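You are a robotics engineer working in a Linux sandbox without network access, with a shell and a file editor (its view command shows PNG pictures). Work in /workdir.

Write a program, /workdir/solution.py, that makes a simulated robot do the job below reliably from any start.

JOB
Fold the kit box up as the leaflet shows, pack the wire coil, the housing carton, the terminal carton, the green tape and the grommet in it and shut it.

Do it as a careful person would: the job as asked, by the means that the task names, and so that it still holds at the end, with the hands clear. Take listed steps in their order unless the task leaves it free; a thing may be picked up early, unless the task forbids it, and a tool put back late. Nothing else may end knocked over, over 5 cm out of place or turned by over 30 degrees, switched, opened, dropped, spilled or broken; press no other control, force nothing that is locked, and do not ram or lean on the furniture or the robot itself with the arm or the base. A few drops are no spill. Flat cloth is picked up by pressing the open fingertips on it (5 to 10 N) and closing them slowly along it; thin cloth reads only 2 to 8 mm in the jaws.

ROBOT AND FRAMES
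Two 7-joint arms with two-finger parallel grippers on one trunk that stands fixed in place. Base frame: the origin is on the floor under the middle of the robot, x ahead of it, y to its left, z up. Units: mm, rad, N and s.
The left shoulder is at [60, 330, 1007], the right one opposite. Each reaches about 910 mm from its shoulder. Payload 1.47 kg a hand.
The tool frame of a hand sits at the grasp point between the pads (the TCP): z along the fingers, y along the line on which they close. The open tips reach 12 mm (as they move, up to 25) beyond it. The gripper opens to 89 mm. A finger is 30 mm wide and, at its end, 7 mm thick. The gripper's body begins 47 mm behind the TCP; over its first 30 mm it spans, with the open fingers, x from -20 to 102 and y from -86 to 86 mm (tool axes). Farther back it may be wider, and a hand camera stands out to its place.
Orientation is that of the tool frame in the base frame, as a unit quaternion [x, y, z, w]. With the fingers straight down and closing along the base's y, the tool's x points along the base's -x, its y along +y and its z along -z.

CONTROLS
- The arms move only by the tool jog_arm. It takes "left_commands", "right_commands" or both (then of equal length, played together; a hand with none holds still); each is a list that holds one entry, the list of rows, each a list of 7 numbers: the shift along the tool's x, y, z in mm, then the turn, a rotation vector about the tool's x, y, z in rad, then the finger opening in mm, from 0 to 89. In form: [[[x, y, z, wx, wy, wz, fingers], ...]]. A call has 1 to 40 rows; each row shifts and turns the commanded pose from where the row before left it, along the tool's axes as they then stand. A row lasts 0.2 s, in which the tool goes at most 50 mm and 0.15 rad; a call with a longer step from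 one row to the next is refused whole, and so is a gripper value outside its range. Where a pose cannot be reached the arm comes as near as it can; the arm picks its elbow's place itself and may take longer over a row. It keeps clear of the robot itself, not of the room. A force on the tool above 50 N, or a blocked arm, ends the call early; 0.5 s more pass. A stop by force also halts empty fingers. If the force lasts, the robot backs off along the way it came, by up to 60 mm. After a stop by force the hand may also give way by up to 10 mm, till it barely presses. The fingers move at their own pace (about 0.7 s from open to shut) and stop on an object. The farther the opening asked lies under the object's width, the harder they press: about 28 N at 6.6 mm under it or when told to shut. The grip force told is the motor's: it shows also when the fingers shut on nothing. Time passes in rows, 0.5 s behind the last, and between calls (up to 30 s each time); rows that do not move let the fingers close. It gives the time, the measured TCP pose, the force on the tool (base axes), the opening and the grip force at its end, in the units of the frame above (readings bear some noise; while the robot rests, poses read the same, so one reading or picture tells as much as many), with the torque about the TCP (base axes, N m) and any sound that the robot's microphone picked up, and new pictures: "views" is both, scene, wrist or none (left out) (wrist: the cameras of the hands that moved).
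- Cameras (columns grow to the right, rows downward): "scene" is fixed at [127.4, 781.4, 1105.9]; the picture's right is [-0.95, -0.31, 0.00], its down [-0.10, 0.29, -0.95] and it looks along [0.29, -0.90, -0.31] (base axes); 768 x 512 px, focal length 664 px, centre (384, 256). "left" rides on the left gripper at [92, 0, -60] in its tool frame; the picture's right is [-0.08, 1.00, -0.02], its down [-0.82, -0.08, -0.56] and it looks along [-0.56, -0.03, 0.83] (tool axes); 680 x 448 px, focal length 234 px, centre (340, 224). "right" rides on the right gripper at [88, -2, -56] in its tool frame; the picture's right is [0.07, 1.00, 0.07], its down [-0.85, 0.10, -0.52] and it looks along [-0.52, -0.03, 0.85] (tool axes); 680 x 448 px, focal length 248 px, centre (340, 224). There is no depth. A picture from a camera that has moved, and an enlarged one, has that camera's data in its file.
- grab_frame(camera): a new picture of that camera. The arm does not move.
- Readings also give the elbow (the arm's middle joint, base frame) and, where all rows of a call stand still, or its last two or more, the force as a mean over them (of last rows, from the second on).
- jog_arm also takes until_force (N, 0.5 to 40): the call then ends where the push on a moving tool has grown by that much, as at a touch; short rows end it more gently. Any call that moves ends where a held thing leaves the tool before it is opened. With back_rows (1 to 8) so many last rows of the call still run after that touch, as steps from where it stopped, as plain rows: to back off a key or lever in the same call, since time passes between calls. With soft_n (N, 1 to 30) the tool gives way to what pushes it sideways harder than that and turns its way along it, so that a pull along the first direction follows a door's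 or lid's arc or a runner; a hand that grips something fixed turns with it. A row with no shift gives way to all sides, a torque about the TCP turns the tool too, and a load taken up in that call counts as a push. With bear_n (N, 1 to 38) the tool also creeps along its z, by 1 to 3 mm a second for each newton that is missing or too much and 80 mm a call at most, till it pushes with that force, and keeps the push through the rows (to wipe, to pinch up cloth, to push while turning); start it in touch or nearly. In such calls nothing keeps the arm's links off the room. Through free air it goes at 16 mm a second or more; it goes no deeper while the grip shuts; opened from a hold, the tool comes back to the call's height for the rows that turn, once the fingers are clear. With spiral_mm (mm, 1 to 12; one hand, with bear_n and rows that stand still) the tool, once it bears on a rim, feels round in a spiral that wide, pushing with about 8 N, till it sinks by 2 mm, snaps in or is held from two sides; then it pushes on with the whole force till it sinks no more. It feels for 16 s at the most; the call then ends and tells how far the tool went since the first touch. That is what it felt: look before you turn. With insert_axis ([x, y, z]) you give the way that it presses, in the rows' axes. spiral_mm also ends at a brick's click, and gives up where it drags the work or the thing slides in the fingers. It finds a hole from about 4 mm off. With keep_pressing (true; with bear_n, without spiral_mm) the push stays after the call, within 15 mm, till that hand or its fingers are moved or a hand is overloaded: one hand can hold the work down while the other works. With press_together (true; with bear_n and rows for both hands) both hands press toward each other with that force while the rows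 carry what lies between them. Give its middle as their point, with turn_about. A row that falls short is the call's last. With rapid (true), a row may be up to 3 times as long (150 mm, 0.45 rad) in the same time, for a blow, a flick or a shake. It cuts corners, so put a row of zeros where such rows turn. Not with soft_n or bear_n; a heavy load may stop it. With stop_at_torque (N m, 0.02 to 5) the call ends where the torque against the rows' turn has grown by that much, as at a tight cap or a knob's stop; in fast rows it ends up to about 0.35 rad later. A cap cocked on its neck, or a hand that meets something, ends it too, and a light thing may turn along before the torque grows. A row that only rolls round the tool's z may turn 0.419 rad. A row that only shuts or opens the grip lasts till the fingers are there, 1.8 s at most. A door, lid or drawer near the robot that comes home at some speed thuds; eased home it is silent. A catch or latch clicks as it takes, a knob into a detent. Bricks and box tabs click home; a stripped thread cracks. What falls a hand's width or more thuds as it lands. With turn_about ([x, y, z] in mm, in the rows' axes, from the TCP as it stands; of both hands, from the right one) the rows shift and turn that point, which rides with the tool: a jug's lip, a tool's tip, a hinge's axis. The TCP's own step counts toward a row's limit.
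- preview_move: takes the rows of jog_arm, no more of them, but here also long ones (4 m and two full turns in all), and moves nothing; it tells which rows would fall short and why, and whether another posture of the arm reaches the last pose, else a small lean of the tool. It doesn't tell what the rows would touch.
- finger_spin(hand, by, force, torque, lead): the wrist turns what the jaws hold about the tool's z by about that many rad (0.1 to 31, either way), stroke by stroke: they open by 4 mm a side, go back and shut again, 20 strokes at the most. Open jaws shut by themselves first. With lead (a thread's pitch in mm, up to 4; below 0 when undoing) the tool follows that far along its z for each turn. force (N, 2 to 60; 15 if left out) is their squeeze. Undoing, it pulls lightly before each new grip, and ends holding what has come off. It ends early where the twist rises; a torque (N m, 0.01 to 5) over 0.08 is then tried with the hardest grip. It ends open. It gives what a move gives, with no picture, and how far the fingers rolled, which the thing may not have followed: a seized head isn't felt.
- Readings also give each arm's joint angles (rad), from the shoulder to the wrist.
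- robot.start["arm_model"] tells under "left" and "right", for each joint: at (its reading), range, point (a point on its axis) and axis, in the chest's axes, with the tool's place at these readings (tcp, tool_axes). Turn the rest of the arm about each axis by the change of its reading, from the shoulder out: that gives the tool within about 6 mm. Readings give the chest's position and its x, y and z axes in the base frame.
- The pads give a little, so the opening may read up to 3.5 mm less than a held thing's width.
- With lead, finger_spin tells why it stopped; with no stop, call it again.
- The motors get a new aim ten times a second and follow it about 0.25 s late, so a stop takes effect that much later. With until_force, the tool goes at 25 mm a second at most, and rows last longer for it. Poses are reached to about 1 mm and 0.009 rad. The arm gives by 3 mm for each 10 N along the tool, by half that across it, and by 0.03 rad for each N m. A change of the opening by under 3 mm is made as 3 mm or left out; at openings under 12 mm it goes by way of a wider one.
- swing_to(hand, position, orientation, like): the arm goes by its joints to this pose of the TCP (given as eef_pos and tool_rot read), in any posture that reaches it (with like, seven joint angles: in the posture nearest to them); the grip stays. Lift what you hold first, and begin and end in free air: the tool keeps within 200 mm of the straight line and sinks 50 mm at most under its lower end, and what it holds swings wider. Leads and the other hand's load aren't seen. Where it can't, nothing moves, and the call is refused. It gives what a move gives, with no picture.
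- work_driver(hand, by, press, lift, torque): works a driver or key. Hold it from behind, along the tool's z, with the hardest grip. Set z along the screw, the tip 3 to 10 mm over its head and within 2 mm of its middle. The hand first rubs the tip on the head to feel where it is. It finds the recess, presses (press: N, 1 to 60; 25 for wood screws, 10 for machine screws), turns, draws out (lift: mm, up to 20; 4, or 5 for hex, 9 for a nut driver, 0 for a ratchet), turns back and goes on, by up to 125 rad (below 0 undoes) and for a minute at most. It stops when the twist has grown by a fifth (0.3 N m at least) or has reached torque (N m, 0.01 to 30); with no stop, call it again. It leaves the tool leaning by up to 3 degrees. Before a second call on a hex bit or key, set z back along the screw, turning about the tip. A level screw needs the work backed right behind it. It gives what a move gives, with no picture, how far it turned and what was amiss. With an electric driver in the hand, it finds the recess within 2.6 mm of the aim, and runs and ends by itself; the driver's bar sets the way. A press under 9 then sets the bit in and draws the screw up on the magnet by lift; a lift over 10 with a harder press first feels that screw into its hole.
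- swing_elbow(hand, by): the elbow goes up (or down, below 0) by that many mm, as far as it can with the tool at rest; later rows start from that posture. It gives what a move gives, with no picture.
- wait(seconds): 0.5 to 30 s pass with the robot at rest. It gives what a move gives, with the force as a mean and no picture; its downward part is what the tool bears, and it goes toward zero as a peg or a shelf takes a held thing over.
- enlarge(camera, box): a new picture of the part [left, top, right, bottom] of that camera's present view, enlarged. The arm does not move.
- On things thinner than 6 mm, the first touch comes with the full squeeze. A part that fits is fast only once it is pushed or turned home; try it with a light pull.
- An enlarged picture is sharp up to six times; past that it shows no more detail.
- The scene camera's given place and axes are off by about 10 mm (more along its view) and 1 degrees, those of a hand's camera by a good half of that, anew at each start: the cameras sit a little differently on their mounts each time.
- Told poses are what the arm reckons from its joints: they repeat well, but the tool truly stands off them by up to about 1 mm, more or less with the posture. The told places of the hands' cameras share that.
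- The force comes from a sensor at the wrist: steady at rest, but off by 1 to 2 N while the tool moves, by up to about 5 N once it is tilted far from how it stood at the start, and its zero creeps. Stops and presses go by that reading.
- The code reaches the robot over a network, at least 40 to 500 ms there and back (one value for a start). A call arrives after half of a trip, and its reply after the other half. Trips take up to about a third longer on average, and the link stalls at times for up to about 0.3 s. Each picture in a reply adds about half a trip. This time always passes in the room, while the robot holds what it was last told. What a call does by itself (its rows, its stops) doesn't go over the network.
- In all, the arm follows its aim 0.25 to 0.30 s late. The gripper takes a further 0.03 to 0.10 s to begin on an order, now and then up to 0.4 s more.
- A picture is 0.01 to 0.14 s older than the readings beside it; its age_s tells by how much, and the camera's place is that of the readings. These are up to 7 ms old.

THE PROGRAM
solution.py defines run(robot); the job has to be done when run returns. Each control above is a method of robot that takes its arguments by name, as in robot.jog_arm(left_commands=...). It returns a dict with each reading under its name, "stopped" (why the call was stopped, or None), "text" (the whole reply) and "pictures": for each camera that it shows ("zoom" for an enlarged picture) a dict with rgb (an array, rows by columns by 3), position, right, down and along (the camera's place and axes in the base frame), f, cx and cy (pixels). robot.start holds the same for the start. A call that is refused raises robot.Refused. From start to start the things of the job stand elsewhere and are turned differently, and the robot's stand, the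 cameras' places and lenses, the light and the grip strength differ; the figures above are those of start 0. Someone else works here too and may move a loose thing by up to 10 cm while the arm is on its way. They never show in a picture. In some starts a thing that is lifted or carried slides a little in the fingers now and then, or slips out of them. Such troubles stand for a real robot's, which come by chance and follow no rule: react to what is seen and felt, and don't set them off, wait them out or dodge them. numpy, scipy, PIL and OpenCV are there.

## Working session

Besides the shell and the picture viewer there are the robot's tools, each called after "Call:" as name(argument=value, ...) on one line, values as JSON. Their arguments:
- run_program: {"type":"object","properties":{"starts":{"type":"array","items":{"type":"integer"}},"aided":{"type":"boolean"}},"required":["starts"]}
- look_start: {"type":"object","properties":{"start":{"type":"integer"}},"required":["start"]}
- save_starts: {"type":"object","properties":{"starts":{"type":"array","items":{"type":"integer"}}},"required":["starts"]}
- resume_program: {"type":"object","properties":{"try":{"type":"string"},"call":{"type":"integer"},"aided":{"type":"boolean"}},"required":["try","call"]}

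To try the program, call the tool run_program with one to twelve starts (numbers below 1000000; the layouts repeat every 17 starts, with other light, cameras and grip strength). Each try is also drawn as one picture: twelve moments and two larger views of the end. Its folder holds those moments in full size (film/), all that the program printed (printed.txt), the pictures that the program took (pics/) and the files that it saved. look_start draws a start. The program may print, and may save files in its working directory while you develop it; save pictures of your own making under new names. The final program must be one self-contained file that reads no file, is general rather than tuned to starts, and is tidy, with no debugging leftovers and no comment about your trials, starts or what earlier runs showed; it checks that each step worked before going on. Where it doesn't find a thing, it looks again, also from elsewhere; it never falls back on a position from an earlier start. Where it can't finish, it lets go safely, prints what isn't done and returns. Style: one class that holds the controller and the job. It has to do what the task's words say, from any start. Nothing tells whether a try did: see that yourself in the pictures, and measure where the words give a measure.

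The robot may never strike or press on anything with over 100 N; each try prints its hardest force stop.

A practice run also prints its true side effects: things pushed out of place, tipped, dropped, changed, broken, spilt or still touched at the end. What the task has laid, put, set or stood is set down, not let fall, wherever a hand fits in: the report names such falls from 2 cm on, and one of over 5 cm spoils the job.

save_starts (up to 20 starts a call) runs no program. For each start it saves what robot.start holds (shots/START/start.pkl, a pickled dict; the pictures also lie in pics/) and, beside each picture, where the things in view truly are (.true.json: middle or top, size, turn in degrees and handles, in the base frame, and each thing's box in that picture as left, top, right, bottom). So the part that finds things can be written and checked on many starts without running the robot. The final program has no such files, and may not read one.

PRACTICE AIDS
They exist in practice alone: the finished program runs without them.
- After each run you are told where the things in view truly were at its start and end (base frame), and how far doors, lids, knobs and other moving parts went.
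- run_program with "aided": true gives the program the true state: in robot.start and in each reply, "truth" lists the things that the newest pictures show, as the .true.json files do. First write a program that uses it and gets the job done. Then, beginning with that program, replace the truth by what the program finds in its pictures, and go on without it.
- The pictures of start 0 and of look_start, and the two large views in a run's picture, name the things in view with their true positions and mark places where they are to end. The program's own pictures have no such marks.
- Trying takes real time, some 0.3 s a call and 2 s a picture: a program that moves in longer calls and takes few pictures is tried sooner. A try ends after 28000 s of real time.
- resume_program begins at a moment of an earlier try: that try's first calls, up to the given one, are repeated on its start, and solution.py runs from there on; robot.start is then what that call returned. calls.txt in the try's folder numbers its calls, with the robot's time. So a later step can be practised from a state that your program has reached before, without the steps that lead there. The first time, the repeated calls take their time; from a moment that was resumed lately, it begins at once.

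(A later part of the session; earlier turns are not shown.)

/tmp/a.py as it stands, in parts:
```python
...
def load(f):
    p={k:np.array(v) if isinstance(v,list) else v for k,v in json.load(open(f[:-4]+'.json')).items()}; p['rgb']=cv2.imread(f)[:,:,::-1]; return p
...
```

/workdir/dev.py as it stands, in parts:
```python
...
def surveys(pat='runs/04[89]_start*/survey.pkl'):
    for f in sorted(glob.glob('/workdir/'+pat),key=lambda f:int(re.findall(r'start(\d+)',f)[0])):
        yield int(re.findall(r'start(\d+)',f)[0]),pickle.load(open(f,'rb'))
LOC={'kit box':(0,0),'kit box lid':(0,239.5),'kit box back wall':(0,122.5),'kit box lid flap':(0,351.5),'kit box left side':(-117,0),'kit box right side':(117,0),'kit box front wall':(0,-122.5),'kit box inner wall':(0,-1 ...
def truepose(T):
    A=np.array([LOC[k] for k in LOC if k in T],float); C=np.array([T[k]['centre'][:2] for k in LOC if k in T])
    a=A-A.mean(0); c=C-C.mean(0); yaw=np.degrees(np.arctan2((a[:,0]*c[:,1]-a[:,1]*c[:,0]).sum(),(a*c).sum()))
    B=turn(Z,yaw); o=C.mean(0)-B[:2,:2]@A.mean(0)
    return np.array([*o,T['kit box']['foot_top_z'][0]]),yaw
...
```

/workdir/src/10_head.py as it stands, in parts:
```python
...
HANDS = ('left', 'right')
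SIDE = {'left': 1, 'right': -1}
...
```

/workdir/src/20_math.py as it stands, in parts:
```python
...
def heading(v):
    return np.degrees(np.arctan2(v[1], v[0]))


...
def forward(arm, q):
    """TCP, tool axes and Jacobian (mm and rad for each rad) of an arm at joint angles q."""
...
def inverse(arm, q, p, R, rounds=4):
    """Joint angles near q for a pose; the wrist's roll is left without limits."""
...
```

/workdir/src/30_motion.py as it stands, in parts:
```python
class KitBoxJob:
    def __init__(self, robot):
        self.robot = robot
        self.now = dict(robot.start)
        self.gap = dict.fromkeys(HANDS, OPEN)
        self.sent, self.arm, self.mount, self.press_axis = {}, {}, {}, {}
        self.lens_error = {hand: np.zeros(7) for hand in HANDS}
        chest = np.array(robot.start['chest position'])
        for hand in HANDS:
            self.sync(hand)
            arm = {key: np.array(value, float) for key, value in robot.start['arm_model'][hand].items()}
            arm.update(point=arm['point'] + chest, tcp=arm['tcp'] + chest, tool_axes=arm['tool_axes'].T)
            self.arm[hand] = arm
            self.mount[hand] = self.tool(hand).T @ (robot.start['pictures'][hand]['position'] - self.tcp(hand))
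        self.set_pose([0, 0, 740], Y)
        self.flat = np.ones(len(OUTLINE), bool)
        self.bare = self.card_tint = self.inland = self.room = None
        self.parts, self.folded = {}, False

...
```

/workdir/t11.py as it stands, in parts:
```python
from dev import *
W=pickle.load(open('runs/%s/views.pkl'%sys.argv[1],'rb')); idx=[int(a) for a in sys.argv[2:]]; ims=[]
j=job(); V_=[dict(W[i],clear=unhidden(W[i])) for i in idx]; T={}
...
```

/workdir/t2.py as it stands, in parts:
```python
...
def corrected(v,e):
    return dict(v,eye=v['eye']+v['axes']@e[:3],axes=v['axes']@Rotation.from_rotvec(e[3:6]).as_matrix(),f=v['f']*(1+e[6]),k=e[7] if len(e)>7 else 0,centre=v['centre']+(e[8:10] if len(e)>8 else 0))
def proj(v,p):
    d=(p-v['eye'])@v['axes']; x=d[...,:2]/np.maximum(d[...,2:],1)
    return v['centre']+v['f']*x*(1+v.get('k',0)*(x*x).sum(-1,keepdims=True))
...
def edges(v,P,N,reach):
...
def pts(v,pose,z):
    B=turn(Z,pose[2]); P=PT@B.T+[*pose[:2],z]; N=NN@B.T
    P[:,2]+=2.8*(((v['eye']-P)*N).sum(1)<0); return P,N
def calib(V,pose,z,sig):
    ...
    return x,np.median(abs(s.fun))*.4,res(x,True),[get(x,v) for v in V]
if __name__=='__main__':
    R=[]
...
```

View /workdir/v/m.png

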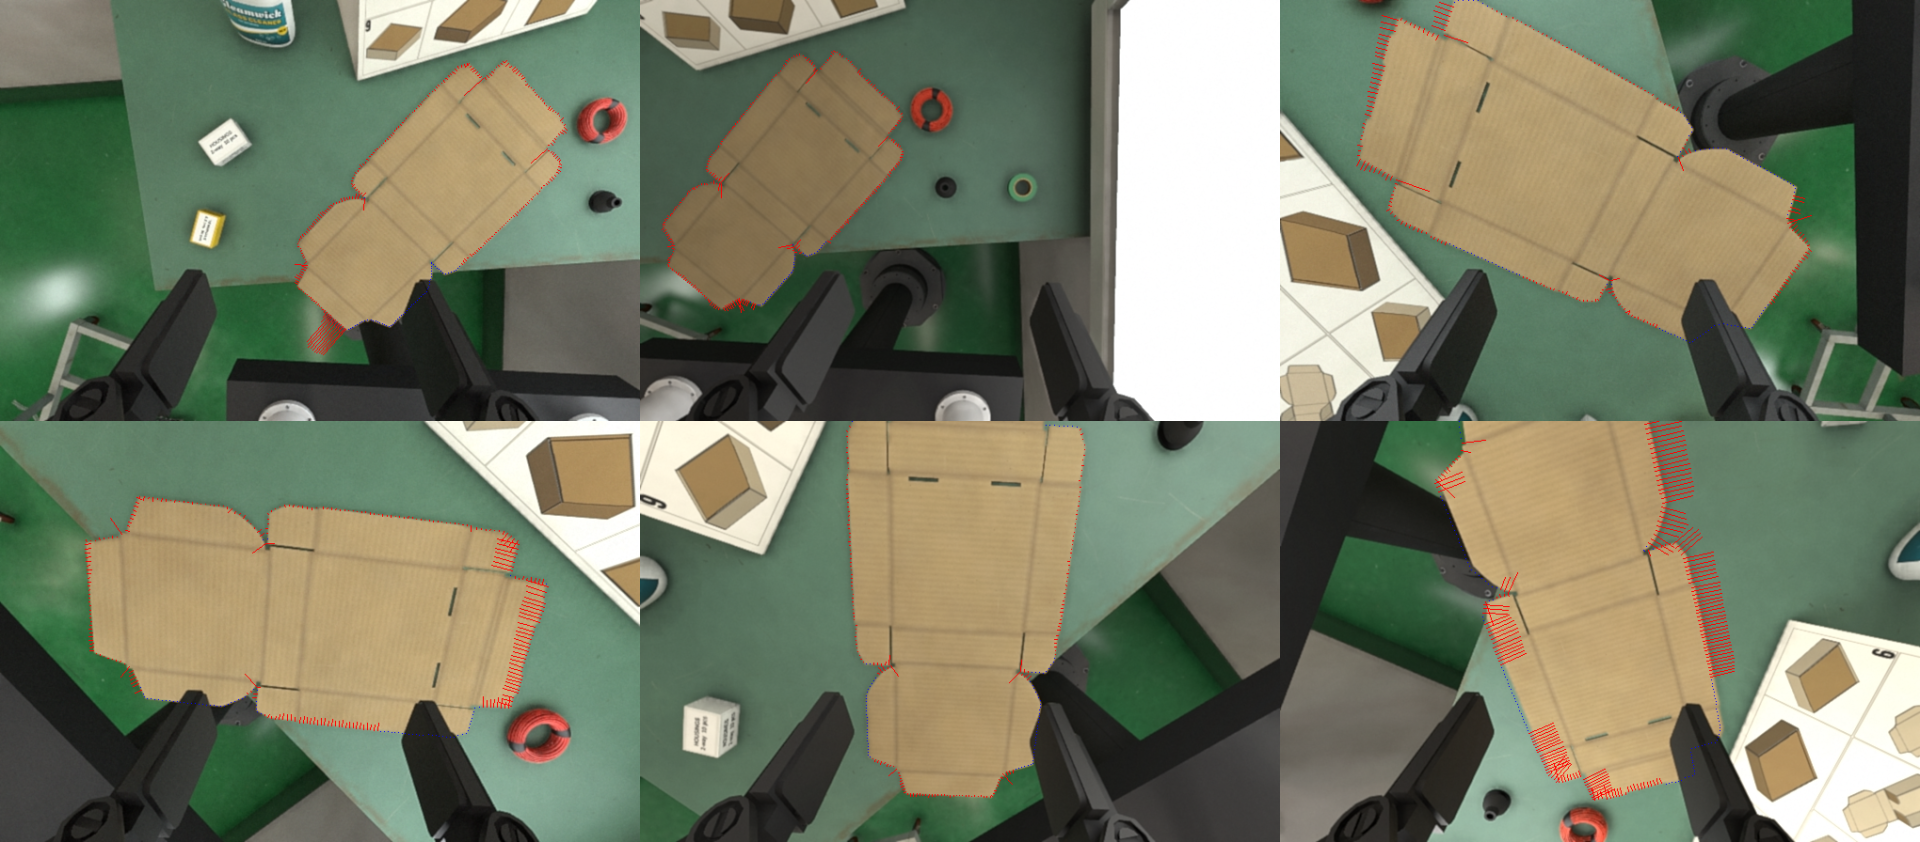

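```bash
cd /workdir && cat > t12.py <<'EOF'
from t2 import *
import t2
def per_view(v,pose,z):
    x=np.zeros(6)
    for reach in (12,6,3,3):
        g=lambda x:t2.corrected(v,np.r_[x*[5,5,5,.01,.01,.01],0,v['k'],0,0])
        e,n,ok=edges(g(x),*pts(v,pose,z),reach)
        s=optimize.least_squares(lambda x:np.r_[((e-proj(g(x),pts(v,pose,z)[0]))*n).sum(1)[ok]/.4,x*2],x,loss='soft_l1'); x=s.x
    return (x*[5,5,5,.57,.57,.57]).round(1),round(np.median(abs(s.fun))*.4,2)
for r in ('051_start25','051_start18'):
    W=pickle.load(open('runs/%s/views.pkl'%r,'rb'))[:8]; T={}
    for v in W: T.update(v['truth'])
    o,yaw=truepose(T)
    for sig in ([5,5,5,.01,.01,.01,.03],[15,15,15,.03,.03,.03,.05,.1,15,15]):
        x,med,r,C=calib(W,[*o[:2],yaw],o[2],sig); m=len(sig)
        print(x[:4]-[*o[:2],yaw,0],'%.2f'%med,(x[4:4+m]*sig*np.r_[1,1,1,57,57,57,100,100,1,1][:m]).round(1),(x[4+m:]*sig*np.r_[1,1,1,57,57,57,100,100,1,1][:m]).round(1))
    for v in C: print(v['hand'],per_view(v,x,o[2]),{k[8:]:t['centre'] for k,t in v['truth'].items() if k in('kit box','kit box lid')})
EOF
python3 t12.py 2>/dev/null; cat v/pack.txt
```

```text
[ 0.19 -0.9   0.08 -0.32] 0.26 [ 1.5  0.1 -0.8 -0.  -0.5  0.2  1.7] [ 2.8  2.3 -0.   0.4  0.1 -0.3  1.6]
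[ 0.06 -0.7   0.19 -0.29] 0.24 [ 5.4  2.4 -2.6 -0.3 -0.5  0.1  2.1 -0.1  1.9  2.8] [ 4.5  3.2  4.3  0.5  0.1 -0.4  0.1  0.4  1.   0.3]
left (array([-0.6, -1.6, -5.3, -0.2,  0.3,  0.1]), np.float64(0.09)) {'': [621.0, 25.0, 740.0], 'lid': [438.0, 180.0, 740.0]}
right (array([-3.5, -0.5,  0.6, -0.2,  0.3, -0.1]), np.float64(0.07)) {'': [621.0, 25.0, 740.0], 'lid': [438.0, 180.0, 740.0]}
left (array([ 2.1,  1.7, -2.9,  0.2, -0.3, -0. ]), np.float64(0.12)) {'': [621.0, 25.0, 740.0], 'lid': [438.0, 180.0, 740.0]}
right (array([ 2.1, -0.3,  0.1,  0. , -0.1, -0.1]), np.float64(0.08)) {'': [621.0, 25.0, 740.0], 'lid': [438.0, 180.0, 740.0]}
left (array([ 1.1, -0.8,  0.3, -0.2, -0.2,  0.2]), np.float64(0.13)) {'': [621.0, 24.0, 741.0], 'lid': [439.0, 179.0, 740.0]}
left (array([-1.3,  2.2, -2.2,  0.5,  0.1,  0.2]), np.float64(0.13)) {'': [621.0, 24.0, 741.0], 'lid': [439.0, 179.0, 740.0]}
right (array([-0.9,  0.2,  0.2,  0. ,  0.3, -0.1]), np.float64(0.08)) {'': [621.0, 25.0, 741.0], 'lid': [439.0, 180.0, 740.0]}
right (array([-2.4, -1.7, -0.1, -0.2,  0.1, -0.1]), np.float64(0.07)) {'': [621.0, 25.0, 741.0], 'lid': [439.0, 180.0, 740.0]}
[-0.23  0.22 -0.03 -0.13] 0.16 [ 0.8  1.5 -8.3  0.1 -0.1  0.6 -0.8] [ 0.4 -2.9 -6.2 -0.2  0.4  0.   0.2]
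[-0.26  0.23 -0.02 -0.08] 0.14 [ 1.2  1.2 -8.8  0.1 -0.1  0.6 -0.6 -0.1  0.4 -0.2] [ 0.5 -2.4 -6.2 -0.2  0.5  0.   0.   0.2  0.4  0.3]
left (array([ 0. , -0.2, -0. , -0. ,  0. , -0.1]), np.float64(0.08)) {'': [516.0, -93.0, 744.0], 'lid': [348.0, 77.0, 744.0]}
right (array([ 1. , -0.5, -0.5, -0.1, -0.1, -0. ]), np.float64(0.08)) {'': [516.0, -93.0, 744.0], 'lid': [348.0, 77.0, 744.0]}
left (array([-0.4, -1.8,  1. , -0.1,  0.1,  0.1]), np.float64(0.08)) {'': [516.0, -93.0, 744.0]}
right (array([ 0.1,  0.4,  0.3,  0. , -0. ,  0. ]), np.float64(0.08)) {'': [516.0, -93.0, 744.0]}
left (array([ 1. , -0.1, -0.5, -0. , -0.1,  0. ]), np.float64(0.08)) {'': [516.0, -93.0, 744.0], 'lid': [348.0, 77.0, 744.0]}
left (array([-1.5, -0.7,  0.3, -0.1,  0.2,  0.1]), np.float64(0.1)) {'': [516.0, -93.0, 744.0], 'lid': [348.0, 77.0, 744.0]}
right (array([ 0.1,  1.5,  0.2,  0.2, -0.1,  0. ]), np.float64(0.1)) {'': [516.0, -93.0, 744.0], 'lid': [349.0, 77.0, 744.0]}
right (array([ 0.2, -2.2,  0.4, -0.3, -0. ,  0.1]), np.float64(0.1)) {'': [516.0, -93.0, 744.0], 'lid': [349.0, 77.0, 744.0]}
```

```bash
cd /workdir && cat v/pack.txt; cat > t13.py <<'EOF'
from t2 import *
import t2
st=pickle.load(open('shots/0/start.pkl','rb')); ARM={}
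for h in HANDS:
    a={k:np.array(v,float) for k,v in st['arm_model'][h].items()}; c=np.array(st['chest position']); a.update(point=a['point']+c,tcp=a['tcp']+c,tool_axes=a['tool_axes'].T); ARM[h]=a
def jac(v):
    h=v['hand']; p,R,_=v['hands'][h]; q=inverse(ARM[h],[np.radians(heading(p-ARM[h]['point'][0]))*-SIDE[h],.3,0,1.8,0,1.,0],p,R,40)
    t,_,J=forward(ARM[h],q); J=J.copy(); J[:3]+=np.cross(J[3:].T,v['eye']-t).T; return J
def fit(V,pose,z,sj,sv):
    sig=np.array([5,5,5,.01,.01,.01,.012]); x=np.r_[pose,0,np.zeros(28+6*len(V)*(sv>0))]
    def get(x,k):
        v=V[k]; e=x[4+14*HANDS.index(v['hand']):][:14]; d=v['J']@e[7:]*sj
        if sv: d=d+x[32+6*k:][:6]*[1,1,1,.002,.002,.002]*sv
        return t2.corrected(dict(v,eye=v['eye']+d[:3],axes=Rotation.from_rotvec(d[3:]).as_matrix()@v['axes']),e[:7]*sig)
    for reach in (14,7,5,3):
        E=[edges(get(x,k),*pts(v,x,z),reach) for k,v in enumerate(V)]
        rr=lambda x:[(((e-proj(get(x,k),pts(V[k],x,z)[0]))*n).sum(1)-x[3])[ok] for k,(e,n,ok) in enumerate(E)]
        x=optimize.least_squares(lambda x:np.r_[np.concatenate(rr(x))/.4,x[4:]*2],x,loss='soft_l1',max_nfev=15).x
    return x,np.array([np.percentile(abs(r),75) for r in rr(x)])
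if __name__=='__main__':
  S={r:pickle.load(open('runs/%s/views.pkl'%r,'rb'))[:8] for r in ('051_start25','051_start18')}
  S.update({s:[v for v in V if v['tag'][:3] in('nea','far','cal')] for s,V in surveys() if s in(5,21)})
  for r,W in S.items():
    T={}
    for v in W: T.update(v['truth']); v['J']=jac(v)
    o,yaw=truepose(T)
    for sj in (0,.002,.006):
        x,res=fit(W,[*o[:2],yaw],o[2],sj,0); print(r,sj,x[:4]-[*o[:2],yaw,0],res,*([np.degrees(x[11:18]*sj),np.degrees(x[25:32]*sj)] if sj else []))
EOF
python3 t13.py 2>&1 | tail -14
```

```text
051_start25 0 [ 0.17 -0.87  0.09 -0.32] [0.28 0.35 0.45 0.32 0.93 1.99 1.08 0.75]
051_start25 0.002 [-0.77  0.09 -0.08 -0.1 ] [0.16 0.13 0.2  0.19 0.25 0.23 0.16 0.17] [ 0.61 -0.23 -0.29  0.24 -0.6  -0.06 -0.  ] [ 0.14 -0.08  0.06  0.14 -0.16  0.01  0.  ]
051_start25 0.006 [-1.69  0.02 -0.1  -0.18] [0.16 0.13 0.2  0.18 0.24 0.21 0.15 0.18] [ 0.7  -0.43 -0.32  0.46 -0.6  -0.1  -0.02] [ 0.21 -0.14  0.06  0.36 -0.19 -0.1   0.03]
051_start18 0 [-0.23  0.22 -0.02 -0.13] [0.21 0.26 0.21 0.29 0.36 0.36 0.25 0.26]
051_start18 0.002 [-0.74 -0.89 -0.07 -0.14] [0.14 0.16 0.15 0.18 0.2  0.17 0.18 0.2 ] [ 0.16 -0.07 -0.01  0.01  0.02  0.   -0.01] [ 0.08 -0.21 -0.03  0.22 -0.11 -0.04  0.  ]
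051_start18 0.006 [-0.7  -0.65 -0.04 -0.16] [0.15 0.16 0.15 0.17 0.2  0.19 0.18 0.2 ] [ 0.19 -0.16 -0.06  0.08  0.02  0.01 -0.09] [ 0.2  -0.31 -0.14  0.28 -0.11 -0.05  0.01]
5 0 [-0.72 -0.16 -0.14 -0.16] [0.35 0.34 0.46 0.31 0.55 0.91 0.81 0.46 0.99 1.1 ]
5 0.002 [-1.33 -1.36 -0.08 -0.16] [0.29 0.25 0.39 0.28 0.21 0.22 0.21 0.22 0.25 0.23] [ 0.19 -0.05 -0.13 -0.01  0.06  0.13  0.  ] [-0.02 -0.09 -0.08  0.2  -0.13 -0.08  0.01]
5 0.006 [-1.4  -1.57 -0.09 -0.17] [0.29 0.24 0.39 0.29 0.22 0.22 0.21 0.22 0.25 0.23] [ 0.21 -0.05 -0.14 -0.04  0.07  0.15  0.  ] [-0.03 -0.11 -0.07  0.25 -0.14 -0.11  0.12]
21 0 [ 0.88  0.66  0.03 -0.16] [0.28 0.41 0.29 0.53 0.22 0.4  0.67 0.44 0.5  0.47]
21 0.002 [-1.11 -1.11 -0.12 -0.32] [0.26 0.17 0.29 0.22 0.19 0.2  0.19 0.21 0.24 0.18] [ 0.19 -0.06 -0.08  0.05  0.13  0.01 -0.  ] [ 0.03 -0.16  0.05  0.23 -0.06  0.13  0.  ]
21 0.006 [-1.26 -1.17 -0.12 -0.33] [0.26 0.17 0.3  0.21 0.19 0.2  0.19 0.21 0.25 0.18] [ 0.21 -0.09 -0.09  0.07  0.13  0.01 -0.04] [ 0.03 -0.19  0.05  0.26 -0.06  0.13  0.02]
```

```bash
cd /workdir && cat mk.sh && wc -l src/*.py && cat src/10_head.py src/12_things.py src/20_math.py
```

```text
#!/bin/bash
cat /workdir/src/*.py "$@" > /workdir/solution.py; python3 -m py_compile /workdir/solution.py
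   24 src/10_head.py
   27 src/12_things.py
   82 src/20_math.py
  168 src/22_pictures.py
  169 src/30_motion.py
  171 src/40_sight.py
  111 src/50_handling.py
  105 src/60_layout.py
  857 total
"""Folds the kit box as its leaflet shows, packs the five parts in it and shuts it.

Box frame: the origin lies on the table under the middle of the box's floor, v points to the
lid, u to the side wall that is farther from the robot, z up. The hand on the lid's side is the
"rear" hand, the other the "front" hand. Lengths are in mm, forces in N, angles in degrees.
"""
import itertools
from collections import namedtuple

import cv2
import numpy as np
from scipy import ndimage, optimize
from scipy.spatial.transform import Rotation

X, Y, Z = U, V, _ = np.eye(3)
HANDS = ('left', 'right')
SIDE = {'left': 1, 'right': -1}
OTHER = {'left': 'right', 'right': 'left'}
OPEN = 89
REACH = 690

# One waypoint of a hand: TCP, tool axes, finger opening, longest row. None keeps what was.
Aim = namedtuple('Aim', 'p R gap step', defaults=(None,) * 4)
STAY = Aim()

# The blank: card thickness, creases and half of its outline, in the box frame.
CARD = 2.8
SIDE_CREASE, SIDE_EDGE, EAR_CREASE, WING_CREASE = 91.6, 142.7, 93.2, 86.8
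FRONT_EDGE, FRONT_WALL, BACK_CREASE, FLAP_CREASE = -203, -93.5, 96.5, 330.3
RIM = 52.7
HALF_OUTLINE = [(0, -203), (33, -203), (35, -206.5), (65, -206.5), (67, -203), (85.7, -203), (89, -156),
                (89, -152.7), (130.6, -152.7), (140.8, -132.5), (140.8, -94), (142.7, -92), (142.7, 92),
                (140.8, 94), (140.8, 132.5), (130.6, 152.7), (92, 152.7), (113, 171), (130, 199.5),
                (130, 307), (88, 323.6), (82.2, 331), (70.5, 373.3), (0, 373.3)]

# The parts: colour, rough size, the heights of their widest outline and of the fingertips that take
# them, and their place in the box as (u, v, heading of the hand's camera while they are set down).
Part = namedtuple('Part', 'colour size widest grip_height slot')
PARTS = {'wire coil': Part('red', (79, 77, 17), 9, 2, (-39, 41, -45)),
         'housing carton': Part('white', (70, 48, 30), 30, 6, (40, 45, -90)),
         'terminal carton': Part('yellow', (62, 42, 26), 26, 6, (-45, -40, 0)),
         'green tape': Part('green', (54, 54, 19), 19, 3, (45, -45, 0)),
         'grommet': Part('black', (41, 41, 26), 6, 2, (0, -20, 0))}

# A part as a picture shows it: how doubtful that is, its foot's middle, its outline's size and heading.
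Sighting = namedtuple('Sighting', 'doubt middle size angle')
# A way to take a part: its merit, the room left, the place on the table, tool axes, opening, the part's width.
Grip = namedtuple('Grip', 'worth room spot R gap width')

CELL = 5
GRID = np.stack(np.meshgrid(np.arange(0, 1100, CELL), np.arange(-950, 950, CELL), 0., indexing='ij'), -1)[:, :, 0]


def unit(v):
    return np.asarray(v, float) / np.linalg.norm(v)


def turn(axis, angle):
    return Rotation.from_rotvec(unit(axis) * np.radians(angle)).as_matrix()


def cos(angle):
    return np.cos(np.radians(angle))


def sin(angle):
    return np.sin(np.radians(angle))


def heading(v):
    return np.degrees(np.arctan2(v[1], v[0]))


def level(angle):
    """The horizontal direction with this heading."""
    return X * cos(angle) + Y * sin(angle)


def wrap(angle, period=360):
    return (angle + period / 2) % period - period / 2


def axes(fingers, camera):
    """Tool axes with the fingers along one direction and the camera toward another."""
    z = unit(fingers)
    x = unit(camera - z * (camera @ z))
    return np.column_stack([x, np.cross(z, x), z])


def upright(camera, toward=X, lean=0):
    """Tool axes with the fingers down and the wrist leaning toward a direction."""
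    return axes(-Z * cos(lean) - toward * sin(lean), camera)


def tip_length(gap):
    """How far the fingertips reach beyond the TCP at this opening."""
    return np.interp(gap, [0, 20, 45, 60, 75, 89], [24, 25, 23.5, 21.3, 17.5, 12.2])


def forward(arm, q):
    """TCP, tool axes and Jacobian (mm and rad for each rad) of an arm at joint angles q."""
    R, t, points, spindles = np.eye(3), np.zeros(3), [], []
    turns = Rotation.from_rotvec(arm['axis'] * (q - arm['at'])[:, None]).as_matrix()
    for M, point, axis in zip(turns, arm['point'], arm['axis']):
        points.append(R @ point + t)
        spindles.append(R @ axis)
        t, R = t + R @ (point - M @ point), R @ M
    tcp = R @ arm['tcp'] + t
    return tcp, R @ arm['tool_axes'], np.hstack([np.cross(spindles, tcp - points), spindles]).T


def inverse(arm, q, p, R, rounds=4):
    """Joint angles near q for a pose; the wrist's roll is left without limits."""
    q = np.array(q, float)
    scale = np.array([300., 300, 300, 1, 1, 1])
    for _ in range(rounds):
        tcp, tool, J = forward(arm, q)
        J = J / scale[:, None]
        error = np.r_[p - tcp, Rotation.from_matrix(R @ tool.T).as_rotvec()] / scale
        change = J.T @ np.linalg.solve(J @ J.T + 1e-3 * np.eye(6), error)
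        q += change / max(1, abs(change).max() / .4)
    return q


def slab_distance(points, half_width, first, last):
    """The level distance of box frame points from a rectangle that lies along v; below zero inside."""
    d = np.stack([abs(points[..., 0]) - half_width, abs(points[..., 1] - (first + last) / 2) - (last - first) / 2])
    return np.hypot(*np.maximum(d, 0)) + np.minimum(d.max(0), 0)


def flat_distance(points):
    """The level distance of box frame points from the flat blank."""
    return np.min([slab_distance(points, *slab) for slab in ((143, -153, 153), (88, -207, 373), (130, 175, 315))], 0)
```

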